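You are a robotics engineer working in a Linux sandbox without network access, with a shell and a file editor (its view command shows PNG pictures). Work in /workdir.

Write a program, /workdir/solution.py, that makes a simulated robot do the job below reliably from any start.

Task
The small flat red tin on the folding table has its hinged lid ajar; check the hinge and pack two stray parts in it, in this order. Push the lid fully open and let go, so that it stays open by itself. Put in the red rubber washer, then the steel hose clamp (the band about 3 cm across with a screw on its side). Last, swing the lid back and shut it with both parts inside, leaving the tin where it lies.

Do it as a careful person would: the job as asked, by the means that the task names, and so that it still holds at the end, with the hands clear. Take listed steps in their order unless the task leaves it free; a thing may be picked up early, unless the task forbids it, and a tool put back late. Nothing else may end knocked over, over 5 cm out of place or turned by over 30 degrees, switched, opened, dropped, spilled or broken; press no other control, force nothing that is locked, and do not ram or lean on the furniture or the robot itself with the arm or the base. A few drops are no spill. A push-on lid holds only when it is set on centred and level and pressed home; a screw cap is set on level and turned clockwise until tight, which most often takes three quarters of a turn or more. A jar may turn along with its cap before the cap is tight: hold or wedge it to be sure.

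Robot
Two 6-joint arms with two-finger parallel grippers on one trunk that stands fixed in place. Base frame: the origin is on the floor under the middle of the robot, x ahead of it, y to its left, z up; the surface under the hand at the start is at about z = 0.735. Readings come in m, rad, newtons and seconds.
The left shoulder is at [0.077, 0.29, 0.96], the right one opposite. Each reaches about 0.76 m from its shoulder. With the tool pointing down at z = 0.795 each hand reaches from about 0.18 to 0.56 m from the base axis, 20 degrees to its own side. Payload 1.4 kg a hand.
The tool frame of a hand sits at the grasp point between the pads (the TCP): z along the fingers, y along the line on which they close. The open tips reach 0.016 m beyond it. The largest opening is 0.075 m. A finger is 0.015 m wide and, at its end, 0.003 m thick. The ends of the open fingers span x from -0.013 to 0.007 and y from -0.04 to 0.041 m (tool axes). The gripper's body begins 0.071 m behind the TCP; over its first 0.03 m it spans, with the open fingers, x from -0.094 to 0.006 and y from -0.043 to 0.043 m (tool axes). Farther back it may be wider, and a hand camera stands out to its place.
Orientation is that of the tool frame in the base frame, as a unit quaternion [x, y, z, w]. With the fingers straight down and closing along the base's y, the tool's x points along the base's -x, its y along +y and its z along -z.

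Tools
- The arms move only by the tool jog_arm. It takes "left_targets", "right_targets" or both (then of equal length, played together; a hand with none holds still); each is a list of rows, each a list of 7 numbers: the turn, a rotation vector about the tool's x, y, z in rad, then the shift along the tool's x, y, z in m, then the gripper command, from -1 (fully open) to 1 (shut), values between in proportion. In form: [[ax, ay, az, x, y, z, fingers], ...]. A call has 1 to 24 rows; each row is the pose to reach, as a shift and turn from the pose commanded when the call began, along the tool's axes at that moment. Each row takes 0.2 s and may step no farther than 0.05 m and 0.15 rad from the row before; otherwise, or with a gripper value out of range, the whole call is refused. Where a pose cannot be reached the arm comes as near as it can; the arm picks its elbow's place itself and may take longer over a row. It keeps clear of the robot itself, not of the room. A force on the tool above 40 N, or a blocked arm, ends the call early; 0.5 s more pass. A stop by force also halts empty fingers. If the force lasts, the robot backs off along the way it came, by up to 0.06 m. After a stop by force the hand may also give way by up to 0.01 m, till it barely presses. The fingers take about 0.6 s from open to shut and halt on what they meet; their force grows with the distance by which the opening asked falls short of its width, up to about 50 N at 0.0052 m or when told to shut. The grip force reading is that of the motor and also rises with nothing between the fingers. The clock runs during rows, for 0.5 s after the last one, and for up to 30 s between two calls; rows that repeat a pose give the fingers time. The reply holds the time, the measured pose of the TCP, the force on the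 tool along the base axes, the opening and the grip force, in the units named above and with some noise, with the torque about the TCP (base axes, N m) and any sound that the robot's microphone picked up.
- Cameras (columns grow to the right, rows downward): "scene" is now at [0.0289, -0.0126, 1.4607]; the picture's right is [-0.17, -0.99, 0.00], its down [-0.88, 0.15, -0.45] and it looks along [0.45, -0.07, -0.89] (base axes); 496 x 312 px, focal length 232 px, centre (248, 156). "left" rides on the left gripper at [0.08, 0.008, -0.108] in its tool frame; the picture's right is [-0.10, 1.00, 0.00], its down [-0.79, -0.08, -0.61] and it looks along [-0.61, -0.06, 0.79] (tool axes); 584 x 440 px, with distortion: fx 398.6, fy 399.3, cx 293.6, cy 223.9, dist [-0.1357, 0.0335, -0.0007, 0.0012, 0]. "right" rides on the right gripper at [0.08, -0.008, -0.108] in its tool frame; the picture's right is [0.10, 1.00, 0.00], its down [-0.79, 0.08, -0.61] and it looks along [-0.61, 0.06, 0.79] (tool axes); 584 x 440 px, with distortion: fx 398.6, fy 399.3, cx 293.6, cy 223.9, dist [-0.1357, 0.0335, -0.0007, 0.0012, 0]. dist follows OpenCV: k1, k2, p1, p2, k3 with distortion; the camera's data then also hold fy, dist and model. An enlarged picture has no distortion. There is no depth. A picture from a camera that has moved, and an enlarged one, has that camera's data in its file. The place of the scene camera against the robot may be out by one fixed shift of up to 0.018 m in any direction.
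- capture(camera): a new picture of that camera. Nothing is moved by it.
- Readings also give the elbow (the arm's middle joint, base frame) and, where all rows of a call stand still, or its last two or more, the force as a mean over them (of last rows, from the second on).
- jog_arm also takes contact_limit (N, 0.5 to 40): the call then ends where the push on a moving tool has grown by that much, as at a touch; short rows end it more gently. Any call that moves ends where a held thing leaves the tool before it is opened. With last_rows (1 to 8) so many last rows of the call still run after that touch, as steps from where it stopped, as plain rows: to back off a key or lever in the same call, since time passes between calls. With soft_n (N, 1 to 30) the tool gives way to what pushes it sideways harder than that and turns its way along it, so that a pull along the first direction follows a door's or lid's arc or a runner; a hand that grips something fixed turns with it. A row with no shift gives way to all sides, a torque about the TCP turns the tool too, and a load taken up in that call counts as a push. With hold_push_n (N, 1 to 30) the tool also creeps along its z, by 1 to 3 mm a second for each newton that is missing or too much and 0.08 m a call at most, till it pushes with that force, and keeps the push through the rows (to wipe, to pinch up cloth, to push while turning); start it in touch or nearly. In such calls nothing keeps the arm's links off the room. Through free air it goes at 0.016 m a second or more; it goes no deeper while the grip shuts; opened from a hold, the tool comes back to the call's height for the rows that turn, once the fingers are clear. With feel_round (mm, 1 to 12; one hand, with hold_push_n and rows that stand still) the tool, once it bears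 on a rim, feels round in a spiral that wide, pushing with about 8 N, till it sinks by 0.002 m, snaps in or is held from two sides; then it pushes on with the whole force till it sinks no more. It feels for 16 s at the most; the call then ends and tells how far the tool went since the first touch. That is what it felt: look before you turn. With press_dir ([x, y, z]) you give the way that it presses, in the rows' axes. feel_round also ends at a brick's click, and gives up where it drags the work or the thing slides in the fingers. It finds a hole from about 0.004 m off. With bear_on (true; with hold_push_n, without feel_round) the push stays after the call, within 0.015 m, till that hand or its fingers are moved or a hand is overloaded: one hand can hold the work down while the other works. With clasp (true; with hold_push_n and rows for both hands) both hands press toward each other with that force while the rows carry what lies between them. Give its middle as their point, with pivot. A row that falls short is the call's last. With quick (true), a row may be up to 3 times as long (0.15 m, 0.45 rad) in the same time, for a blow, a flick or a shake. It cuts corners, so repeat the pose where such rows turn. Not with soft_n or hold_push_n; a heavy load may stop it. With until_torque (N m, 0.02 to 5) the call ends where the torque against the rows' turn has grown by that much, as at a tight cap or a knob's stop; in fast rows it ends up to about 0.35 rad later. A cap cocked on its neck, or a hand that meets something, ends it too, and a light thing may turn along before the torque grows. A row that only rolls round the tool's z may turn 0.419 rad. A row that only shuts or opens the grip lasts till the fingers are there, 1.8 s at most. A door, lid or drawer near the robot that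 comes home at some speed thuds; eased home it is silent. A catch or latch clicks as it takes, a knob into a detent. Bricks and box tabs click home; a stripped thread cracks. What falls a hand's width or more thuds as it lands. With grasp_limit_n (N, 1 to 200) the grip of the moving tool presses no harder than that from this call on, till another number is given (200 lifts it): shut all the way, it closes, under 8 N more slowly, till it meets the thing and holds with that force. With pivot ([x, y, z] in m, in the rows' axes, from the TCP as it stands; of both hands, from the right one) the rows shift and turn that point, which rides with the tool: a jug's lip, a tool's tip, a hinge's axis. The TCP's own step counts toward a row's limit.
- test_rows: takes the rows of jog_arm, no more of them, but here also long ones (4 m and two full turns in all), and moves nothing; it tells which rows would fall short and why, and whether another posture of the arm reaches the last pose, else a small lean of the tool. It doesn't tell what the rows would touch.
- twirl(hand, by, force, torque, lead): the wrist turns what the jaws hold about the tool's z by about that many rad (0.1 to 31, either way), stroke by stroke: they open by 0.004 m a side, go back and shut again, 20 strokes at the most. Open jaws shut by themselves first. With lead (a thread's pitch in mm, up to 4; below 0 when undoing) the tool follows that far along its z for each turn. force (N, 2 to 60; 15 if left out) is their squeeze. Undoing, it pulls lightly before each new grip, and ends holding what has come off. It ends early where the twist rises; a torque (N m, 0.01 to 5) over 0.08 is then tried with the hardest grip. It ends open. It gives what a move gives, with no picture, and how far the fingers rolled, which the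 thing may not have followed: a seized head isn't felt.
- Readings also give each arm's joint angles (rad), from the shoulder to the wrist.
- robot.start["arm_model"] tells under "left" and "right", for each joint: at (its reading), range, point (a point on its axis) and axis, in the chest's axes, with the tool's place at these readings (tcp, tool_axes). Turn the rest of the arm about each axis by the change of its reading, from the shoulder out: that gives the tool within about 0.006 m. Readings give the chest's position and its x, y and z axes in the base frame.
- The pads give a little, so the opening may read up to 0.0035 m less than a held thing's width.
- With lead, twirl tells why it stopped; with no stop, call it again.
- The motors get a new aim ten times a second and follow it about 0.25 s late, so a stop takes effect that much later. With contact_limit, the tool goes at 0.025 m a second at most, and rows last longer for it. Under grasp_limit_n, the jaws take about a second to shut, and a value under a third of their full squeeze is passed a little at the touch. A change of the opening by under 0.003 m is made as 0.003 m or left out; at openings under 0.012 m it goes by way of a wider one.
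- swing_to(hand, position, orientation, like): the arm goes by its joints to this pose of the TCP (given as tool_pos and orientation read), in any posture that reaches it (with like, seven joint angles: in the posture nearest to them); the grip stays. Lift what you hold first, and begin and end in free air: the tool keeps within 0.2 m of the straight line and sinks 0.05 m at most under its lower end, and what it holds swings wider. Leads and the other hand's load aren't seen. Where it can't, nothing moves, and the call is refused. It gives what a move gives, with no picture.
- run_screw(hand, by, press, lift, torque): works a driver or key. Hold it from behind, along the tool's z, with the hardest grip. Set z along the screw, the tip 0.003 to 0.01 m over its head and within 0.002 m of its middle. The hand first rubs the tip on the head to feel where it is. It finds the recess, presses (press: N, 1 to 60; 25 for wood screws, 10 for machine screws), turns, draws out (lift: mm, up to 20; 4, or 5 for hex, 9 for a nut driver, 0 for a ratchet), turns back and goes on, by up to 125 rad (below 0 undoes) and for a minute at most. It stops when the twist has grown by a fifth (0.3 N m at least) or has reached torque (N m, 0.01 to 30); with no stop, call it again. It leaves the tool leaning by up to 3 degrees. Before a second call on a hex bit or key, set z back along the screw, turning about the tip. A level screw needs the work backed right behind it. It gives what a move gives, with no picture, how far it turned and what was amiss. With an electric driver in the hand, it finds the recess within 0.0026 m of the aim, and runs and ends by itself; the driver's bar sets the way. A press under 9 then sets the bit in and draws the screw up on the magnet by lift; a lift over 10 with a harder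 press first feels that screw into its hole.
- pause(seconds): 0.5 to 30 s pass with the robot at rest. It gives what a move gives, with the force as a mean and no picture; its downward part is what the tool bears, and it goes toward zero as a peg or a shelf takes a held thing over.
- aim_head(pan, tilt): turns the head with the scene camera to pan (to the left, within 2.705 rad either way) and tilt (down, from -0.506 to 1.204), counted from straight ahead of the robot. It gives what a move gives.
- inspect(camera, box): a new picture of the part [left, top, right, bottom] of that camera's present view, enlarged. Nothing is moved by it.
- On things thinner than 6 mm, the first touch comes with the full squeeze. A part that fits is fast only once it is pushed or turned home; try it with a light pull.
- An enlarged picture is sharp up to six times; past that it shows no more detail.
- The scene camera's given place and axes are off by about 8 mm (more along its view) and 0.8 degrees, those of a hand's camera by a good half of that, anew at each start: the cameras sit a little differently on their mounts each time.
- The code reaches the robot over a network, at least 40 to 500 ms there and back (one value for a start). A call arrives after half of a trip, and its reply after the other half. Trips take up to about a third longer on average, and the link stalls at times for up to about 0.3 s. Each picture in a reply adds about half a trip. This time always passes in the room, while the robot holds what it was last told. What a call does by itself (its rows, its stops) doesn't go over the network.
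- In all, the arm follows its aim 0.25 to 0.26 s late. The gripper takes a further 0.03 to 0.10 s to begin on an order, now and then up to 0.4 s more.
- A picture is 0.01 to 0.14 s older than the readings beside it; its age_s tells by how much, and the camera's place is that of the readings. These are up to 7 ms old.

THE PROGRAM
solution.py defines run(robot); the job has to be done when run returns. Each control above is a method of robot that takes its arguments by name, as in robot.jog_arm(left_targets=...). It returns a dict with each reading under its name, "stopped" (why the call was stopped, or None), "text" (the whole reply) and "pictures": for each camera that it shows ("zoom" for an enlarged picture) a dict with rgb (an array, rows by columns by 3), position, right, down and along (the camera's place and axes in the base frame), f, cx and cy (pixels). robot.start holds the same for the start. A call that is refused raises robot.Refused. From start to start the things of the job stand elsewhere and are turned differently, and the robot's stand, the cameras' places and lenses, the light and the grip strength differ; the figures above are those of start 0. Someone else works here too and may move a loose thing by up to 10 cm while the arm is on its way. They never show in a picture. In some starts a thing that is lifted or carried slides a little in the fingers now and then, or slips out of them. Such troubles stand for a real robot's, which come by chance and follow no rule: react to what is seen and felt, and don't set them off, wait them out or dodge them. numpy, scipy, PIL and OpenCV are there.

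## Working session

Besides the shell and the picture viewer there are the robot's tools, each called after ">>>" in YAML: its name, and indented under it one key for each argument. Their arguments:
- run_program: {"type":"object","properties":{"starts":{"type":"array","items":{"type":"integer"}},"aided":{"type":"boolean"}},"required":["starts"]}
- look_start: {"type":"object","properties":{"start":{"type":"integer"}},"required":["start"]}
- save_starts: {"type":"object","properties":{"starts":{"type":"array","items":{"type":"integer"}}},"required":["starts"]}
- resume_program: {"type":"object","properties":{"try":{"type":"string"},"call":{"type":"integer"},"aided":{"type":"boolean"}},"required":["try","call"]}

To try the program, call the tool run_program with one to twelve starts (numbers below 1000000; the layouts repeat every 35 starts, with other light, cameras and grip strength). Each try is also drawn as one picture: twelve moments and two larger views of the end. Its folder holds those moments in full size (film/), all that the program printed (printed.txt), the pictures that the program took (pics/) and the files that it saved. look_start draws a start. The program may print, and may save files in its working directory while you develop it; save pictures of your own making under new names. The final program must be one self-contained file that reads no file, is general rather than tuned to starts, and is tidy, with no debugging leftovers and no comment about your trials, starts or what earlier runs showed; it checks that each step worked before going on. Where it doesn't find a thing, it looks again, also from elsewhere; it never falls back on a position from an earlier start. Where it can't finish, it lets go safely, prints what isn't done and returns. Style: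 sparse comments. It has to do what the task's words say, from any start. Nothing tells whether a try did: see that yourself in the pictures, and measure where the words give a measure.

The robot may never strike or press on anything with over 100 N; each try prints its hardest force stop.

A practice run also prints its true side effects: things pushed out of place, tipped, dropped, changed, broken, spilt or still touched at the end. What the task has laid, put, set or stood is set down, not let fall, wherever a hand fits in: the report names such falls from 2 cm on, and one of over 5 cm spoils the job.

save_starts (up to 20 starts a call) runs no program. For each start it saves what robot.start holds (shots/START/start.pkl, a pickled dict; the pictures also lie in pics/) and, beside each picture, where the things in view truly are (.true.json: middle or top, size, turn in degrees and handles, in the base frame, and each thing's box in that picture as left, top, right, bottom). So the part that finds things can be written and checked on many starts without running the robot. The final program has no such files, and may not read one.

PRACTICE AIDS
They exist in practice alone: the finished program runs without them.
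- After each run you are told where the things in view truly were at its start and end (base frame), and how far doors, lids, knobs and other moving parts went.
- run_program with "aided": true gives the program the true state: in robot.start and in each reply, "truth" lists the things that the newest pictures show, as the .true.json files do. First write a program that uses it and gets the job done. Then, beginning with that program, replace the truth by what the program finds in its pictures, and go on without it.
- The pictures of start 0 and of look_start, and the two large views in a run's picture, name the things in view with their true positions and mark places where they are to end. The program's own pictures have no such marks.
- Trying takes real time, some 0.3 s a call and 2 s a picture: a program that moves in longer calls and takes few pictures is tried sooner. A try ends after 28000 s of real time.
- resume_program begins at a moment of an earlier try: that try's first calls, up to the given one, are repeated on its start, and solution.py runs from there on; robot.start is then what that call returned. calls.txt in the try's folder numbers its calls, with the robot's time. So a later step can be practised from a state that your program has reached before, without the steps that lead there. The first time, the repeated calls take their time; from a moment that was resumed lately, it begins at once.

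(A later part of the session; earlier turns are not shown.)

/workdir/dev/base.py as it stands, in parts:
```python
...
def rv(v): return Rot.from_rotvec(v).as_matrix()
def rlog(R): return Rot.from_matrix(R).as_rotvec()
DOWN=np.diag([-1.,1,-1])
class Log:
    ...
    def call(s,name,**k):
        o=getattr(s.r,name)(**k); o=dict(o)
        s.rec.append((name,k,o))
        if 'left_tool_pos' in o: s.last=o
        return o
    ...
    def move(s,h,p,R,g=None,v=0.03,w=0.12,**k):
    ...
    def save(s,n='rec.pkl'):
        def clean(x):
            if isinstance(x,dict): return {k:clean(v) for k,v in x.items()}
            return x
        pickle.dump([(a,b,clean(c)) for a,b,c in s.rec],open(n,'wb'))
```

>>> run_program:
  starts: [1]
  aided: true

```text
start 1: the program ran to its end; ended at 28 s after 28 calls; force stops 0; side effects: none; picture: runs/004_start1/film.png
truly, at the start (base frame, m): red tin lid middle [0.354, 0.059, 0.781], turned to 44.7 degrees (shut 0.0, open 130.0); new washer middle [0.337, 0.216, 0.738], turned 34.0 degrees; hose clamp tin middle [0.355, 0.047, 0.744], turned 6.0 degrees; hose clamp middle [0.385, 0.238, 0.739], turned 29.0 degrees; rubber eraser block middle [0.365, -0.116, 0.747], turned -10.0 degrees; rubber stopper middle [0.363, -0.149, 0.746], turned 0.0 degrees; square key middle [0.386, -0.134, 0.742], turned -101.0 degrees; dark nut middle [0.398, -0.133, 0.741], turned 0.0 degrees; flux brush middle [0.427, -0.095, 0.741], turned 3.0 degrees; steel coupler middle [0.402, -0.152, 0.744], turned 0.0 degrees; brass slug middle [0.414, -0.135, 0.741], turned 0.0 degrees; carpenter pencil middle [0.429, -0.125, 0.741], turned -18.0 degrees; rubber washer middle [0.43, -0.15, 0.74], turned 0.0 degrees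; flapper chain middle [0.465, 0.138, 0.738], turned -90.0 degrees; yellow pencil middle [0.512, -0.091, 0.744], turned -177.0 degrees; green cap middle [0.374, -0.269, 0.744], turned 0.0 degrees
truly, at the end (base frame, m): red tin lid middle [0.354, 0.059, 0.781], turned to 44.7 degrees (shut 0.0, open 130.0); new washer middle [0.337, 0.216, 0.738], turned 34.0 degrees; hose clamp tin middle [0.355, 0.047, 0.744], turned 6.0 degrees; hose clamp middle [0.385, 0.238, 0.739], turned 29.0 degrees; left tool box latch middle [0.307, -0.434, 0.924], turned to 84.0 degrees (shut 0.0, open 100.0); parts dish middle [0.422, -0.415, 0.83], turned 1.0 degrees; green cap middle [0.374, -0.269, 0.744], turned 0.0 degrees; flapper chain middle [0.465, 0.138, 0.738], turned -90.0 degrees; bagged brass nuts middle [0.428, -0.472, 0.825], turned 1.0 degrees; pocket screwdriver middle [0.433, -0.257, 0.744], turned -4.0 degrees; steel spacer middle [0.447, -0.275, 0.741], turned 0.0 degrees; toilet flapper middle [0.538, 0.14, 0.754], turned -23.0 degrees; steel ferrule middle [0.445, -0.246, 0.742], turned 0.0 degrees; rubber stopper middle [0.363, -0.149, 0.746], turned 0.0 degrees; steel coupler middle [0.402, -0.152, 0.744], turned 0.0 degrees; bagged slip washers middle [0.422, -0.531, 0.826], turned 6.0 degrees
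truly, parts that move: red tin lid turns from 0 (shut) to 130 (open) degrees: 44.7 at the start, 44.7 to 44.7 on the way, 44.7 at the end; large roller wheel turns from 0 (shut) to 360 (open) degrees: 0.7 at the start, 0.7 to 0.7 on the way, 0.7 at the end; left tool box latch turns from 0 (shut) to 100 (open) degrees: 84 at the start, 84 to 84 on the way, 84 at the end
 'text', 'time_s', 'left_tool_pos', 'left_orientation', 'left_force', 'left_torque', 'left_grip_width', 'left_gripper_force', 'left_joint angles', 'left_elbow', 'right_tool_pos', 'right_orientation', 'right_force', 'right_torque', 'right_grip_width', 'right_gripper_force', 'right_joint angles', 'right_elbow', "right joints allow a turn about the tool's z of", 'chest position', 'chest axes', 'head pan, tilt', 'truth', 'pictures'])
left t 4.7 err mm [-1.   3.3  4.2] deg [-0.5 -0.3  0.1] F [-6.4, 5.7, -0.9] None []
left t 5.5 err mm [ 0.1 -0.6 -1.8] deg [ 0.   0.1 -0.1] F [-3.4, 3.1, -1.1] None []
left t 7.1 err mm [ 14.6 -14.1 -12.1] deg [ -2.7 -10.6   0.4] F [-6.0, 4.5, -2.9] None []
left t 7.9 err mm [ 14.2 -13.8 -12.4] deg [ -2.7 -10.5   0.4] F [-1.4, -0.3, -0.9] None []
left t 9.2 err mm [-0.5 -0.3  7.6] deg [-1.4 -3.2  0.1] F [0.7, -1.0, 0.1] None []
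left t 10.0 err mm [-1.6 -0.3  6.6] deg [-1.3 -3.   0.2] F [1.4, -1.5, -0.5] None []
left t 12.4 err mm [-16.6  13.6   5.7] deg [3.8 6.5 0.4] F [7.8, -6.4, 0.1] None []
left t 13.4 err mm [-0.7 -0.4 -0.7] deg [-0.1  0.2 -0.4] F [0.4, 0.7, -1.1] None []
left t 15.5 err mm [ 0.7 -0.3  0.9] deg [-0.2 -0.5  0.6] F [1.6, -1.6, -1.1] None []
left t 16.3 err mm [ 0.2 -0.7  1.4] deg [ 0.2 -0.3 -0.4] F [3.4, -4.1, 0.2] None []
left t 20.7 err mm [-0.7  1.8 -1.1] deg [ 0.4  0.1 -0.7] F [4.3, -3.2, -1.1] None []
left t 21.6 err mm [-0.6  0.9 -0.3] deg [0.2 0.1 0. ] F [2.6, -1.8, -0.7] None []
left t 23.6 err mm [ 1.4 -2.8  4.3] deg [-1.  -0.1  0.8] F [3.0, -2.0, -0.2] None []
left t 24.4 err mm [ 1.3 -1.6  2.3] deg [-0.5 -0.5  0.2] F [-0.7, 1.4, 1.9] None []
taken dict_keys(['stopped', 'text', 'taken', 'truth', 'pictures'])
2.86 times; it has an f, cx and cy of its own {'position': array([0.2449, 0.0542, 0.9597]), 'right': array([ 0.0955,  0.9955, -0.0071]), 'down': array([ 0.783 , -0.0707,  0.618 ]), 'along': array([ 0.6147, -0.0645, -0.7861]), 'f': 1139.6, 'cx': 273.4, 'cy': 364.3, 'age_s': 0.026, 'rgb': (443, 584, 3)}
left t 26.4 err mm [-4.9  0.  -6.5] deg [ 0.6  0.9 -0.6] F [0.6, -1.1, -2.5] None []
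{'position': array([0.0387, 0.0084, 1.4689]), 'right': array([ 0.0992, -0.9951,  0.    ]), 'down': array([-0.8368, -0.0834, -0.5411]), 'along': array([ 0.5385,  0.0537, -0.8409]), 'f': 592.4, 'cx': 242.8, 'cy': 171.6, 'age_s': 0.044, 'rgb': (312, 496, 3)}
left hand would fall short: row 1 (row 1: joint 4 at its end (1 is at the shoulder); short by 0.215 m and 0.0 rad; no clear posture reaches the last pose from here)
```

```bash
cd /workdir; ls runs/004_start1 runs/004_start1/pics; head -30 runs/004_start1/printed.txt; cat runs/004_start1/calls.txt | cut -c1-200 | head; cat > dev/grid.py <<'E'
import sys,numpy as np,cv2
from PIL import Image
def grid(ims,cols=3,out='/workdir/dev/v.png',labels=None):
    h=max(i.shape[0] for i in ims); w=max(i.shape[1] for i in ims)
    rows=(len(ims)+cols-1)//cols
    G=np.zeros((rows*h,cols*w,3),np.uint8)
    for k,i in enumerate(ims):
        i=np.ascontiguousarray(i[...,:3]).copy()
        if labels: cv2.putText(i,str(labels[k]),(5,18),0,0.55,(0,255,255),2)
        G[k//cols*h:k//cols*h+i.shape[0],k%cols*w:k%cols*w+i.shape[1]]=i
    Image.fromarray(G).save(out)
if __name__=='__main__':
    f=sys.argv[1:]
    grid([np.array(Image.open(x).convert('RGB')) for x in f],3,labels=[x.split('/')[-1] for x in f])
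E
python3 dev/grid.py $(ls runs/004_start1/pics/*.png | grep -v 000_)
```

```text
runs/004_start1:
calls.txt
film
film.png
pics
printed.txt
rec.pkl
solution.py

runs/004_start1/pics:
000_left.json
000_left.png
000_right.json
000_right.png
000_scene.json
000_scene.png
005_left.json
005_left.png
008_left.json
008_left.png
011_left.json
011_left.png
015_left.json
015_left.png
018_left.json
018_left.png
022_left.json
022_left.png
025_left.json
025_left.png
026_zoom.json
026_zoom.png
030_scene.json
030_scene.png
031_zoom.json
031_zoom.png
<class 'list'> ['stopped', 'text', 'time_s', 'left_tool_pos', 'left_orientation', 'left_force', 'left_torque', 'left_grip_width', 'left_gripper_force', 'left_joint angles', 'left_elbow', 'right_tool_pos', 'right_orientation', 'right_force', 'right_torque', 'right_grip_width', 'right_gripper_force', 'right_joint angles', 'right_elbow', 'chest position', 'chest axes', 'head pan, tilt', 'truth', 'pictures', 'arm_model']
right t 2.4 err mm [-1.7 -1.6 -2.3] deg [-0.3 -0.1 -0.2] F [-2.6, 0.7, -3.4] None []
time_s: 2.4
left_tool_pos: [0.2951, 0.2668, 0.9671]
left_orientation: [-0.001, 1.0, 0.004, 0.008]
left_force: [-0.2, 0.0, -0.5]
left_torque: [-0.02, 0.0, 0.02]
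left_grip_width: 0.0749
left_gripper_force: 0.1
left_joint angles: [0.122, 0.023, 0.0, 1.854, 1.253, 1.58, 0.126]
left_elbow: [0.0861, 0.2969, 1.2239]
right_tool_pos: [0.2983, -0.3016, 0.9777]
right_orientation: [0.002, 1.0, -0.003, 0.001]
right_force: [-2.6, 0.7, -3.4]
right_torque: [-0.07, -0.03, -0.04]
right_grip_width: 0.0749
right_gripper_force: 0.0
right_joint angles: [-0.002, 0.037, 0.0, 1.796, 1.306, 1.578, 0.002]
right_elbow: [0.0901, -0.3001, 1.2239]
right joints allow a turn about the tool's z of: [2.094, -2.094]
chest position: [0.0001, 0.0001, 0.96]
chest axes: [[1.0, 0.0, 0.0], [0.0, 1.0, 0.0], [0.0, 0.0, 1.0]]
head pan, tilt: [0.182, 1.201]
dict_keys(['stopped', 'text', 'time_s', 'left_tool_pos', 'left_orientation', 'left_force', 'left_torque', 'left_grip_width', 'left_gripper_force', 'left_joint angles', 'left_elbow', 'right_tool_pos', 'right_orientation', 'right_force', 'right_torque', 'right_grip_width', 'right_gripper_force', 'right_joint angles', 'right_elbow', "right joints allow a turn about the tool's z of", 'chest position', 'chest axes', 'head pan, tilt', 'truth', 'pictures'])
left t 4.7 err mm [-1.   3.3  4.2] deg [-0.5 -0.3  0.1] F [-6.4, 5.7, -0.9] None []
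left t 5.5 err mm [ 0.1 -0.6 -1.8] deg [ 0.   0.1 -0.1] F [-3.4, 3.1, -1.1] None []
left t 7.1 err mm [ 14.6 -14.1 -12.1] deg [ -2.7 -10.6   0.4] F [-6.0, 4.5, -2.9] None []
left t 7.9 err mm [ 14.2 -13.8 -12.4] deg [ -2.7 -10.5   0.4] F [-1.4, -0.3, -0.9] None []
left t 9.2 err mm [-0.5 -0.3  7.6] deg [-1.4 -3.2  0.1] F [0.7, -1.0, 0.1] None []
left t 10.0 err mm [-1.6 -0.3  6.6] deg [-1.3 -3.   0.2] F [1.4, -1.5, -0.5] None []
1 2.4 s jog_arm
2 4.7 s jog_arm
3 5.5 s jog_arm
4 5.6 s capture
5 7.1 s jog_arm
6 7.9 s jog_arm
7 8.1 s capture
8 9.2 s jog_arm
9 10.0 s jog_arm
10 10.1 s capture
```

View /workdir/dev/v.png

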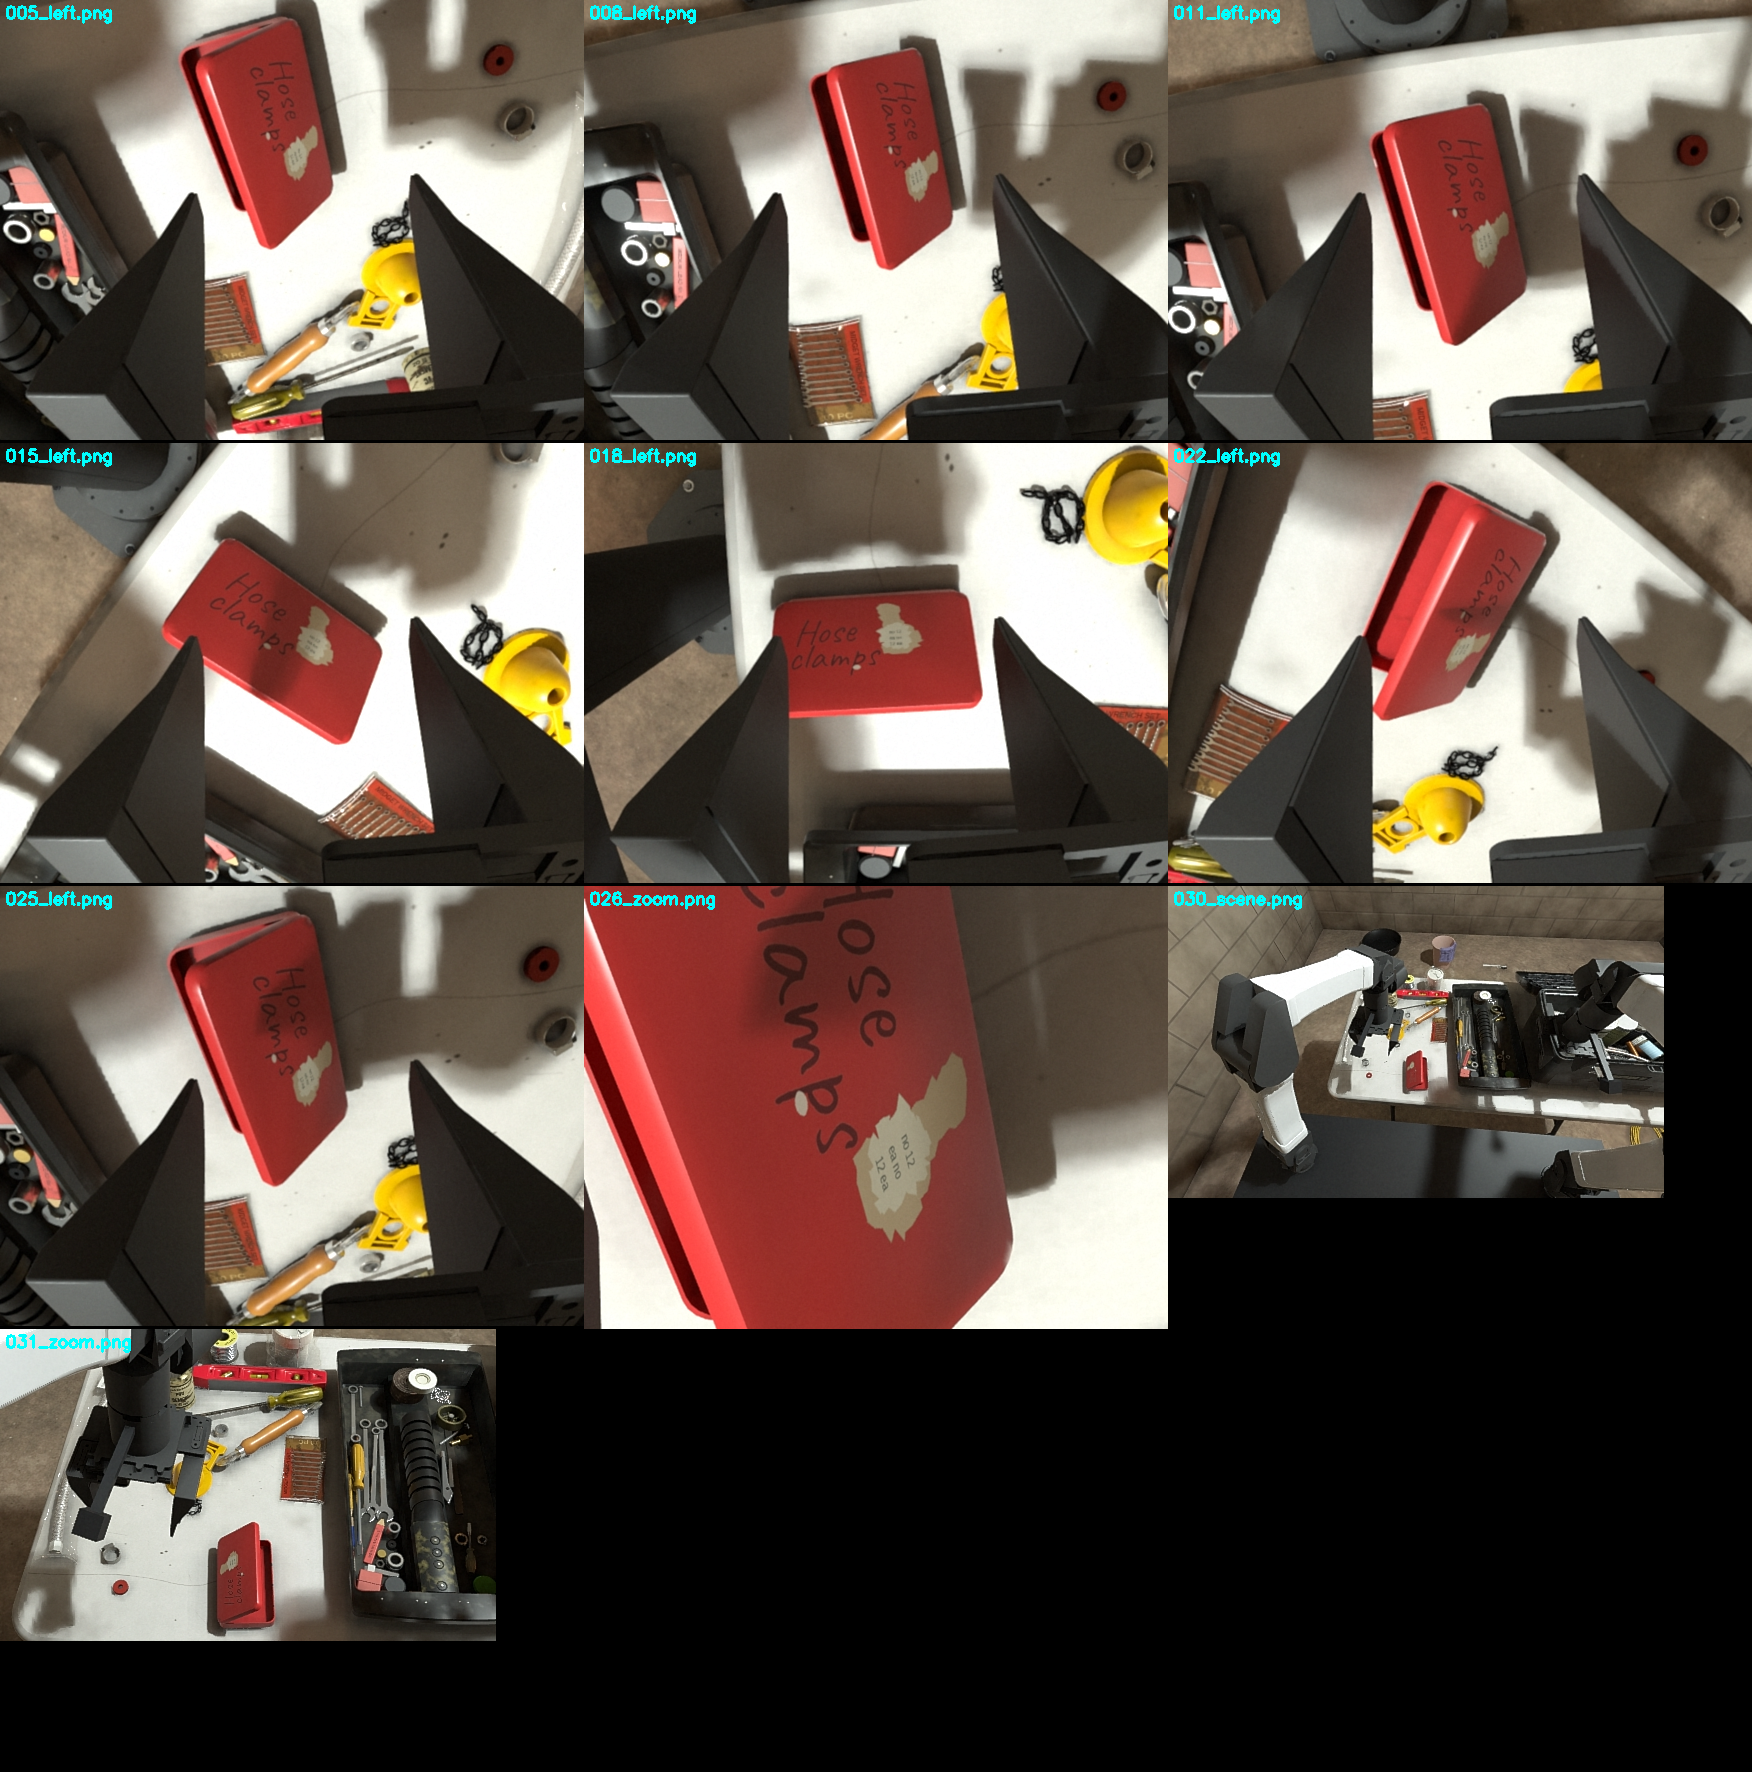

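View /workdir/runs/004_start1/film.png

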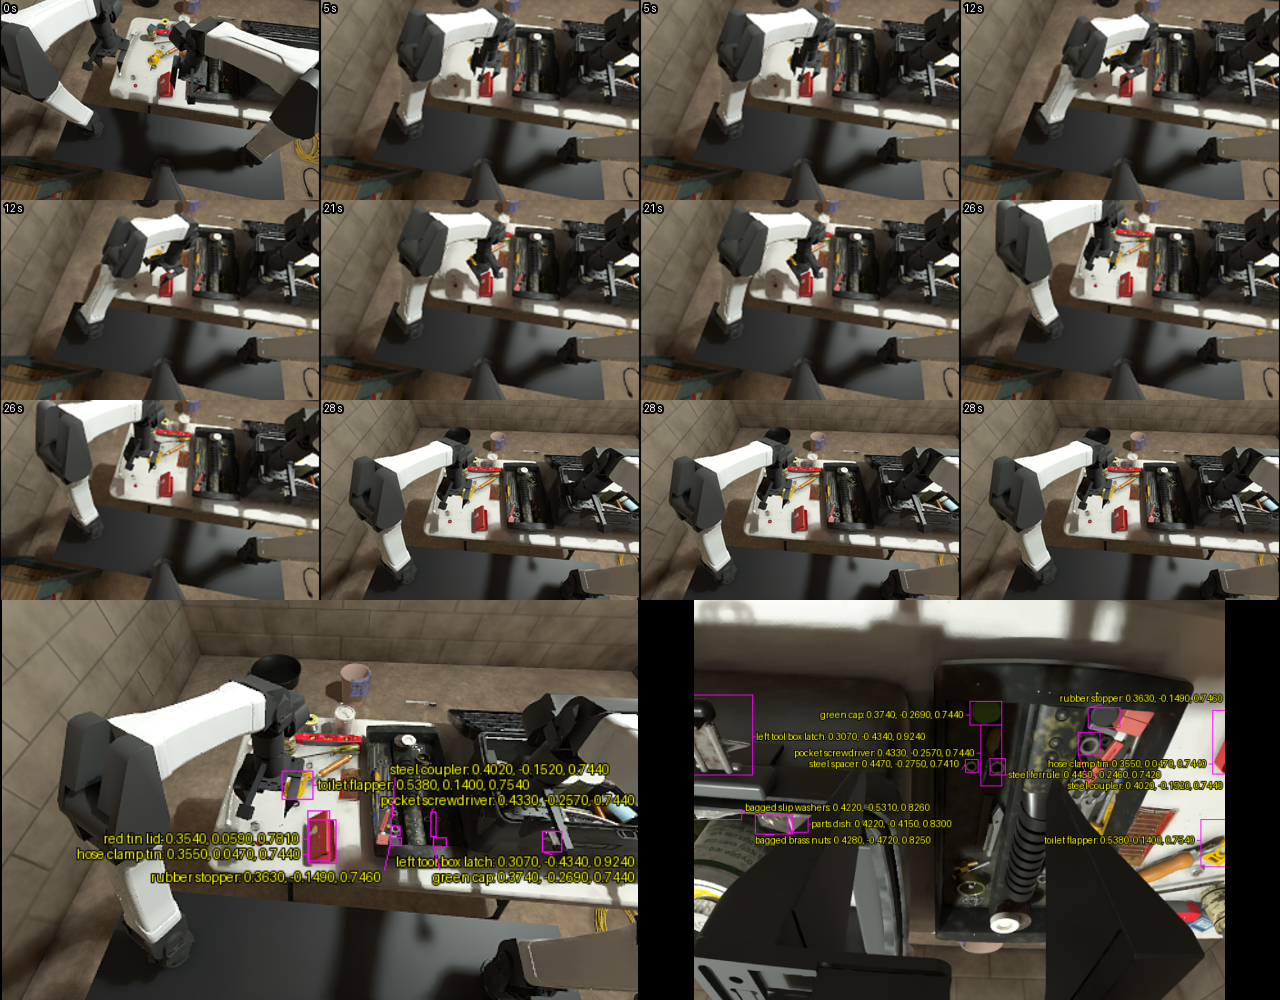

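```bash
cd /workdir; cat >> dev/base.py <<'E'

class Kin:
    IDX=[0,1,3,4,5,6]
    def __init__(s,start,h):
        m=start['arm_model'][h]; C=np.array(start['chest axes']).T; c=np.array(start['chest position'])
        s.at=np.array(m['at'])[s.IDX]; s.lim=np.array(m['range'])[s.IDX]
        s.pt=np.array(m['point'])[s.IDX]@C.T+c; a=np.array(m['axis'])[s.IDX]@C.T; s.ax=a/np.linalg.norm(a,axis=1)[:,None]
        s.p0=C@np.array(m['tcp'])+c; s.R0=Rot.from_matrix(C@np.array(m['tool_axes']).T).as_matrix()
    def fk(s,q):
        R=np.eye(3); t=np.zeros(3); A=[];P=[]
        for Ri,a,p in zip(rv(s.ax*(q-s.at)[:,None]),s.ax,s.pt):
            A.append(R@a); P.append(R@p+t)
            t=t+R@(p-Ri@p); R=R@Ri
        p=R@s.p0+t; A=np.array(A);P=np.array(P)
        s.A,s.P=A,P
        return p,R@s.R0,np.vstack([np.cross(A,p-P).T,A.T])
    def ik(s,p,R,q=None):
        q=(s.at if q is None else q).copy()
        for i in range(40):
            p1,R1,J=s.fk(q); e=np.r_[p-p1,rlog(R@R1.T)*0.2]; J[3:]*=0.2
            if np.linalg.norm(e)<2e-4: return q,float(np.min(np.minimum(q-s.lim[:,0],s.lim[:,1]-q)))
            d=J.T@np.linalg.solve(J@J.T+1e-5*np.eye(6),e)
            q=q+d*min(1,0.4/np.abs(d).max())
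        return q,-1.
def proj(pic,P):
    X=(np.atleast_2d(P)-pic['position'])@np.array([pic['right'],pic['down'],pic['along']]).T
    x=X[:,:2]/X[:,2:]
    if 'dist' in pic:
        k1,k2,p1,p2,k3=pic['dist']; r=(x**2).sum(1); a,b=x.T; g=1+k1*r+k2*r*r+k3*r**3
        x=np.c_[a*g+2*p1*a*b+p2*(r+2*a*a),b*g+p1*(r+2*b*b)+2*p2*a*b]
    return x*[pic['f'],pic.get('fy',pic['f'])]+[pic['cx'],pic['cy']]
def zoom(L,cam,pic,P,half):
    u,v=proj(pic,P)[0]; H,W=pic['rgb'].shape[:2]; hv=half*H/W
    u=np.clip(u,half,W-half); v=np.clip(v,hv,H-hv)
    return L.call('inspect',camera=cam,box=[int(u-half),int(v-hv),int(u+half),int(v+hv)])['pictures']['zoom']
E
cat dev/base.py > solution.py; cat >> solution.py <<'E'
def run(robot):
    L=Log(robot)
    T={t['name']:t for t in robot.start['truth']}
    try:
        c=np.array(T['hose clamp tin']['centre'])
        L.move('right',[0.3,-0.25,1.05],DOWN)
        L.move('left',[0.3,0.35,1.0],DOWN)
        L.call('aim_head',pan=0.1,tilt=1.05)
        pic=L.call('capture',camera='scene')['pictures']['scene']
        for n in ['hose clamp tin','new washer','hose clamp']:
            zoom(L,'scene',pic,np.array(T[n]['centre'])+[0,0,0.02*(n=='hose clamp tin')],41)
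        K=Kin(robot.start,'left')
        view=np.array(pic['along']); cp=np.array(pic['position'])
        p=cp+view*0.42
        z=np.array([0.5,-0.85,0]); z-=view*(z@view); z/=np.linalg.norm(z)
        for x in [-view,np.cross(view,z)]:
            R=np.c_[x,np.cross(z,x),z]
            print(K.ik(p,R))
            for g in [-1,1]:
                L.move('left',p,R,g=g); L.move('left',p,R,g=g)
                pic=L.call('capture',camera='scene')['pictures']['scene']
                zoom(L,'scene',pic,p-z*0.05,90)
                zoom(L,'scene',pic,p,41)
        for n in ['new washer','hose clamp']:
            L.move('left',[0.35,0.2,0.95],DOWN,g=-1)
            L.move('left',np.array(T[n]['centre'])+[-0.02,0,0.07],DOWN,g=-1)
            pic=L.call('capture',camera='left')['pictures']['left']
            zoom(L,'left',pic,np.array(T[n]['centre']),100)
    finally:
        L.save()
E
```

```text
(no output)
```

>>> run_program:
  starts: [1]
  aided: true

```text
start 1: the program ran to its end; ended at 27 s after 35 calls; force stops 0; side effects: none; picture: runs/005_start1/film.png
truly, at the start (base frame, m): red tin lid middle [0.354, 0.059, 0.781], turned to 44.7 degrees (shut 0.0, open 130.0); new washer middle [0.337, 0.216, 0.738], turned 34.0 degrees; hose clamp tin middle [0.355, 0.047, 0.744], turned 6.0 degrees; hose clamp middle [0.385, 0.238, 0.739], turned 29.0 degrees; rubber eraser block middle [0.365, -0.116, 0.747], turned -10.0 degrees; rubber stopper middle [0.363, -0.149, 0.746], turned 0.0 degrees; square key middle [0.386, -0.134, 0.742], turned -101.0 degrees; dark nut middle [0.398, -0.133, 0.741], turned 0.0 degrees; flux brush middle [0.427, -0.095, 0.741], turned 3.0 degrees; steel coupler middle [0.402, -0.152, 0.744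], turned 0.0 degrees; brass slug middle [0.414, -0.135, 0.741], turned 0.0 degrees; carpenter pencil middle [0.429, -0.125, 0.741], turned -18.0 degrees; rubber washer middle [0.43, -0.15, 0.74], turned 0.0 degrees; flapper chain middle [0.465, 0.138, 0.738], turned -90.0 degrees; yellow pencil middle [0.512, -0.091, 0.744], turned -177.0 degrees; green cap middle [0.374, -0.269, 0.744], turned 0.0 degrees
truly, at the end (base frame, m): red tin lid middle [0.354, 0.059, 0.781], turned to 44.7 degrees (shut 0.0, open 130.0); new washer middle [0.337, 0.216, 0.738], turned 34.0 degrees; hose clamp tin middle [0.355, 0.047, 0.744], turned 6.0 degrees; hose clamp middle [0.385, 0.238, 0.739], turned 29.0 degrees; flapper chain middle [0.465, 0.138, 0.738], turned -90.0 degrees; toilet flapper middle [0.538, 0.14, 0.754], turned -23.0 degrees; bagged supply tube middle [0.545, 0.309, 0.745], turned -2.0 degrees; left tool box latch middle [0.307, -0.434, 0.924], turned to 84.0 degrees (shut 0.0, open 100.0); large roller wheel middle [0.553, 0.094, 0.747], turned to 0.7 degrees (shut 0.0, open 360.0); chrome ferrule middle [0.614, 0.109, 0.74], turned -90.0 degrees; screw packet middle [0.419, -0.404, 0.825], turned 4.0 degrees; green cap middle [0.374, -0.269, 0.744], turned 0.0 degrees; rubber stopper middle [0.363, -0.149, 0.746], turned 0.0 degrees; parts dish middle [0.422, -0.415, 0.83], turned 1.0 degrees; rubber eraser block middle [0.365, -0.116, 0.747], turned -10.0 degrees; pocket screwdriver middle [0.433, -0.257, 0.744], turned -4.0 degrees
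truly, parts that move: red tin lid turns from 0 (shut) to 130 (open) degrees: 44.7 at the start, 44.7 to 44.7 on the way, 44.7 at the end; left tool box latch turns from 0 (shut) to 100 (open) degrees: 84 at the start, 84 to 84 on the way, 84 at the end; large roller wheel turns from 0 (shut) to 360 (open) degrees: 0.7 at the start, 0.7 to 0.7 on the way, 0.7 at the end
right t 2.2 err mm [ -3.3  22.3 -20.3] deg [-0.5  0.3 -0.1] F [0.5, 0.4, -2.8] None []
left t 3.5 err mm [-3.1 -0.4 -3.4] deg [0.1 0.  0.1] F [-4.2, -1.0, -2.4] None []
(array([ 0.73325519, -0.25283058,  2.97494093, -1.35302617,  1.17447779,
        2.73253859]), -0.6730485866205282)
left t 6.9 err mm [ 53.4 269.6 -86.7] deg [ 87.3 -30.  -51.4] F [-2.2, -1.0, -2.6] None []
left t 7.7 err mm [ 54.1 265.9 -86.1] deg [ 86.3 -29.5 -50.3] F [-0.1, -0.5, -0.5] None []
left t 9.1 err mm [ 52.1 256.6 -85.9] deg [ 83.4 -28.6 -48.6] F [2.6, 0.8, 1.7] None []
left t 9.9 err mm [ 50.4 248.2 -85.1] deg [ 80.7 -27.6 -46.9] F [5.5, 0.2, 2.0] None []
(array([ 0.61568009, -0.55927011,  2.82104229, -0.90448535,  1.05947201,
        1.18866713]), 0.2332877087317189)
left t 13.7 err mm [-0.2 -1.7  7.1] deg [-0.7  0.7  0.5] F [0.1, 2.2, 2.3] None []
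left t 14.6 err mm [-2.  -0.7  0. ] deg [ 0.   0.3 -0.3] F [1.1, -1.5, 1.4] None []
left t 16.5 err mm [ 0.5 -0.3 -0.9] deg [ 0.   0.1 -0.1] F [-1.3, -0.6, 2.8] None []
left t 17.3 err mm [ 0.5 -0.4 -0.8] deg [ 0.   0.1 -0.1] F [-0.2, -0.2, 0.2] None []
left t 21.5 err mm [-3.2  2.4  0.3] deg [-0.3 -0.5  0.3] F [-2.8, 0.5, -1.4] None []
left t 23.1 err mm [ 5.5 -2.4  5.2] deg [ 0.1 -0.5  0.1] F [0.9, -0.7, 3.8] None []
left t 25.2 err mm [ 0.   1.9 -7.4] deg [ 0.3  0.7 -0.3] F [-6.3, 3.3, -2.2] None []
left t 26.8 err mm [ 1.6 -0.7  7.6] deg [ 0.1 -0.6  0.2] F [-0.1, -0.7, 3.3] None []
```

```bash
cd /workdir; f=($(ls runs/005_start1/pics/*zoom.png)); echo ${#f[@]}; python3 dev/grid.py ${f[0]} ${f[1]} ${f[2]} ${f[3]} ${f[7]} ${f[9]} ${f[10]} ${f[11]} ${f[12]}
```

```text
13
```

View /workdir/dev/v.png

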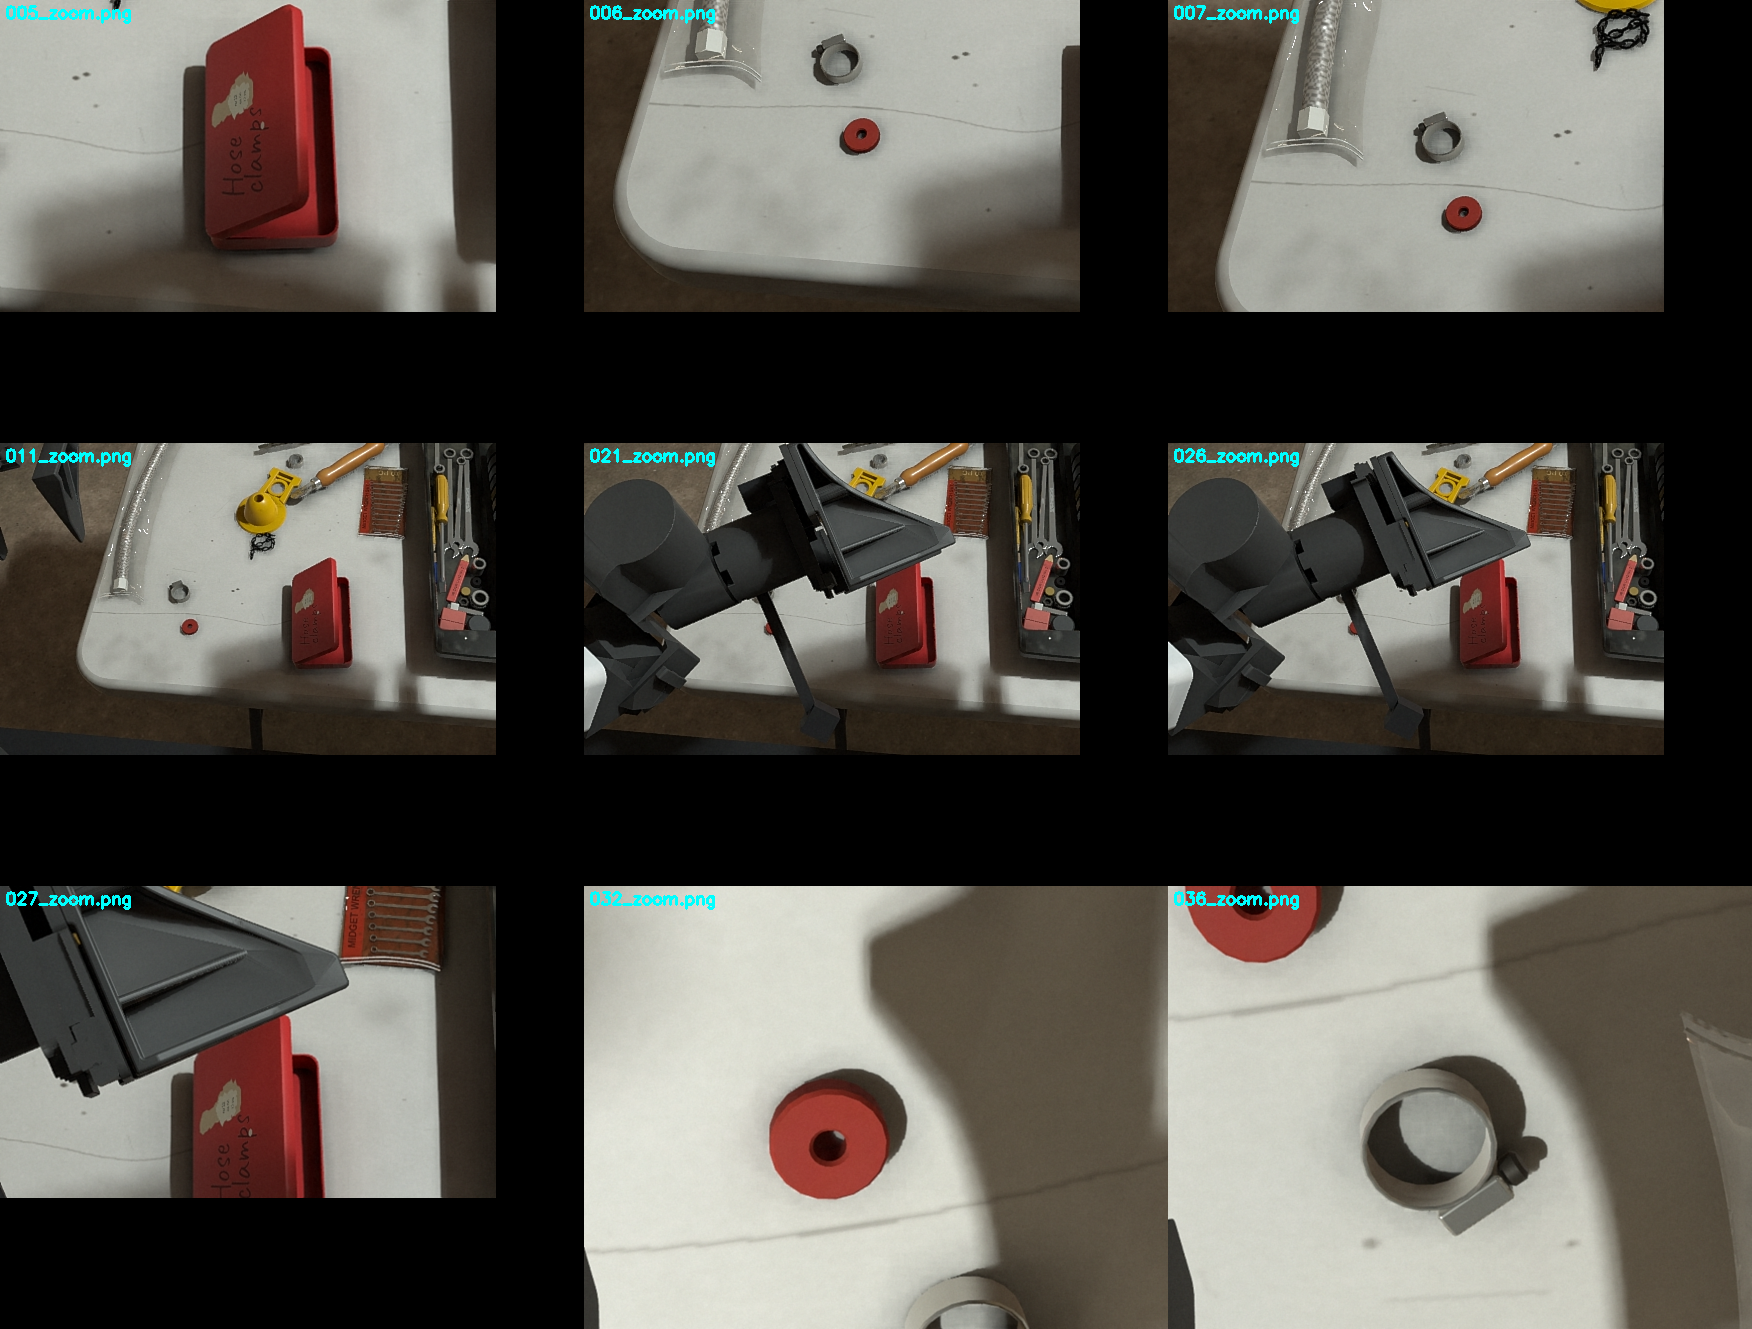

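```bash
cd /workdir; cat > dev/a1.py <<'E'
import sys; sys.path.insert(0,'dev')
from base import *; from grid import grid
rec=pickle.load(open('runs/005_start1/rec.pkl','rb'))
zs=[];last=None
for n,k,o in rec:
    if 'left_tool_pos' in o: last=o
    if n=='inspect': zs.append((o['pictures']['zoom'],last))
ims=[]
for i,(rng,sc) in [(9,((-0.11,0.11,-0.22,0.03),3000)),(10,((-0.07,0.03,-0.07,0.03),7500))]:
    pic,l=zs[i]; p=np.array(l['left_tool_pos']); R=Rot.from_quat(l['left_orientation']).as_matrix()
    xs=np.arange(rng[0],rng[1],1/sc); z=np.arange(rng[2],rng[3],1/sc)
    X,Z=np.meshgrid(xs,z); P=p+X.reshape(-1,1)*R[:,0]+Z.reshape(-1,1)*R[:,2]
    uv=proj(pic,P).astype(np.float32).reshape(*X.shape,2)
    im=cv2.remap(pic['rgb'],uv[...,0],uv[...,1],cv2.INTER_CUBIC); im=(255*(im/255.)**0.6).astype(np.uint8)
    for x in np.arange(-0.2,0.2,0.01):
        c=(255,255,0) if abs(x)<1e-6 else (0,160,255)
        u=int((x-rng[0])*sc); v=int((x-rng[2])*sc)
        if 0<=u<im.shape[1]: im[::3,u]=c
        if 0<=v<im.shape[0]: im[v,::3]=c
    ims.append(im)
grid(ims,2)
E
python3 dev/a1.py
```

```text
(no output)
```

View /workdir/dev/v.png

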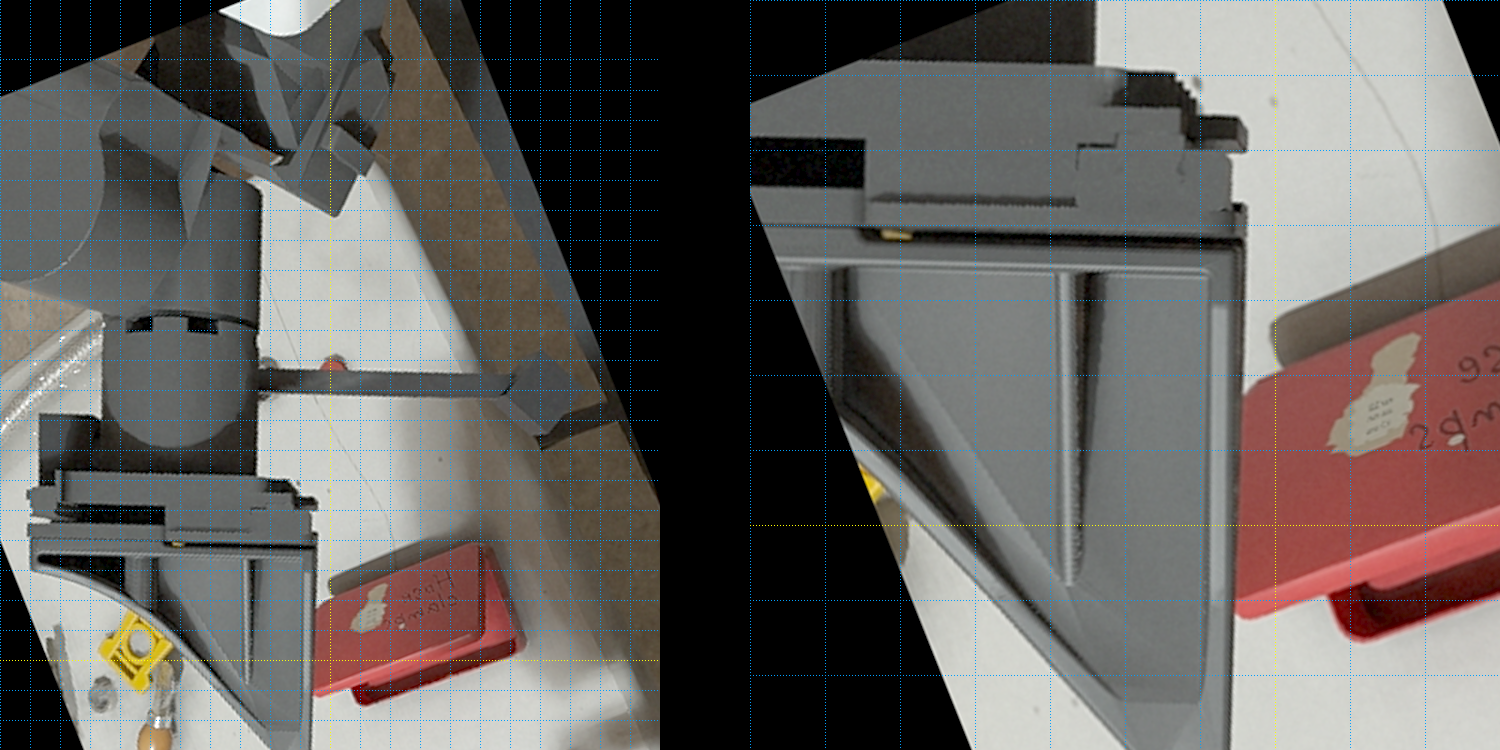

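```bash
cd /workdir; sed -i 's/for i,(rng,sc) in .*/for i,(rng,sc) in [(10,((-0.05,0.01,-0.01,0.05),7500))]:/; s/^grid(ims,2)//' dev/a1.py; cat >> dev/a1.py <<'E'
for s in [1,2,4,7,20]:
    d=pickle.load(open(f'shots/{s}/start.pkl','rb')); im=d['pictures']['left']['rgb']
    a=cv2.resize(im[150:262,165:221],None,fx=4,fy=4,interpolation=cv2.INTER_CUBIC); b=cv2.resize(im[150:262,390:446],None,fx=4,fy=4,interpolation=cv2.INTER_CUBIC)
    ims.append((255*(np.hstack([a,b])/255.)**0.6).astype(np.uint8))
grid(ims,3)
for s in range(0,35,4):
    d=pickle.load(open(f'shots/{s}/start.pkl','rb'))
    for h in ['left','right']:
        pic=d['pictures'][h]; p=np.array(d[h+'_tool_pos']); R=Rot.from_quat(d[h+'_orientation']).as_matrix()
        print(s,h,np.round(R.T@(pic['position']-p),4),np.round(R.T@pic['along'],3),np.round(R.T@pic['right'],3),pic['f'],pic['cx'],pic['cy'],pic['dist'][:2],d['pictures']['scene']['f'])
E
python3 dev/a1.py
```

```text
0 left [ 0.079   0.0075 -0.1083] [-0.609 -0.06   0.791] [-0.096  0.995  0.002] 398.6 293.6 223.9 [-0.1357  0.0335] 231.6
0 right [ 0.0789 -0.0074 -0.1072] [-0.608  0.058  0.791] [0.099 0.995 0.003] 398.6 293.6 223.9 [-0.1357  0.0335] 231.6
4 left [ 0.0802  0.0075 -0.1081] [-0.609 -0.059  0.791] [-0.096  0.995  0.001] 398.6 293.6 223.9 [-0.1357  0.0335] 195.0
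4 right [ 0.0802 -0.0085 -0.107 ] [-0.609  0.059  0.791] [0.097 0.995 0.   ] 398.6 293.6 223.9 [-0.1357  0.0335] 195.0
8 left [ 0.0818  0.0077 -0.1069] [-0.609 -0.059  0.791] [-0.097  0.995 -0.001] 398.6 293.6 223.9 [-0.1357  0.0335] 255.4
8 right [ 0.0801 -0.0088 -0.1074] [-0.611  0.062  0.789] [ 0.099  0.995 -0.002] 398.6 293.6 223.9 [-0.1357  0.0335] 255.4
12 left [ 0.0769  0.0079 -0.105 ] [-0.61 -0.06  0.79] [-0.097  0.995  0.001] 398.6 293.6 223.9 [-0.1357  0.0335] 194.7
12 right [ 0.0794 -0.0063 -0.107 ] [-0.609  0.058  0.791] [0.097 0.995 0.002] 398.6 293.6 223.9 [-0.1357  0.0335] 194.7
16 left [ 0.0804  0.0077 -0.1083] [-0.61  -0.058  0.79 ] [-0.095  0.996  0.   ] 398.6 293.6 223.9 [-0.1357  0.0335] 255.5
16 right [ 0.0802 -0.0091 -0.107 ] [-0.609  0.063  0.791] [ 0.101  0.995 -0.002] 398.6 293.6 223.9 [-0.1357  0.0335] 255.5
20 left [ 0.0796  0.0081 -0.1081] [-0.608 -0.058  0.792] [-0.096  0.995 -0.001] 398.6 293.6 223.9 [-0.1357  0.0335] 192.9
20 right [ 0.08   -0.007  -0.1074] [-0.609  0.06   0.791] [ 0.097  0.995 -0.001] 398.6 293.6 223.9 [-0.1357  0.0335] 192.9
24 left [ 0.0803  0.0085 -0.1084] [-0.61  -0.059  0.791] [-0.097  0.995  0.   ] 398.6 293.6 223.9 [-0.1357  0.0335] 197.9
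24 right [ 0.0806 -0.0077 -0.1071] [-0.609  0.061  0.791] [ 0.098  0.995 -0.001] 398.6 293.6 223.9 [-0.1357  0.0335] 197.9
28 left [ 0.0796  0.008  -0.1079] [-0.61 -0.06  0.79] [-0.098  0.995  0.   ] 398.6 293.6 223.9 [-0.1357  0.0335] 256.9
28 right [ 0.0796 -0.0071 -0.1074] [-0.609  0.058  0.791] [0.096 0.995 0.001] 398.6 293.6 223.9 [-0.1357  0.0335] 256.9
32 left [ 0.0794  0.0077 -0.1082] [-0.609 -0.06   0.791] [-0.097  0.995  0.001] 398.6 293.6 223.9 [-0.1357  0.0335] 227.5
32 right [ 0.0791 -0.0076 -0.1076] [-0.609  0.061  0.791] [ 0.098  0.995 -0.002] 398.6 293.6 223.9 [-0.1357  0.0335] 227.5
```

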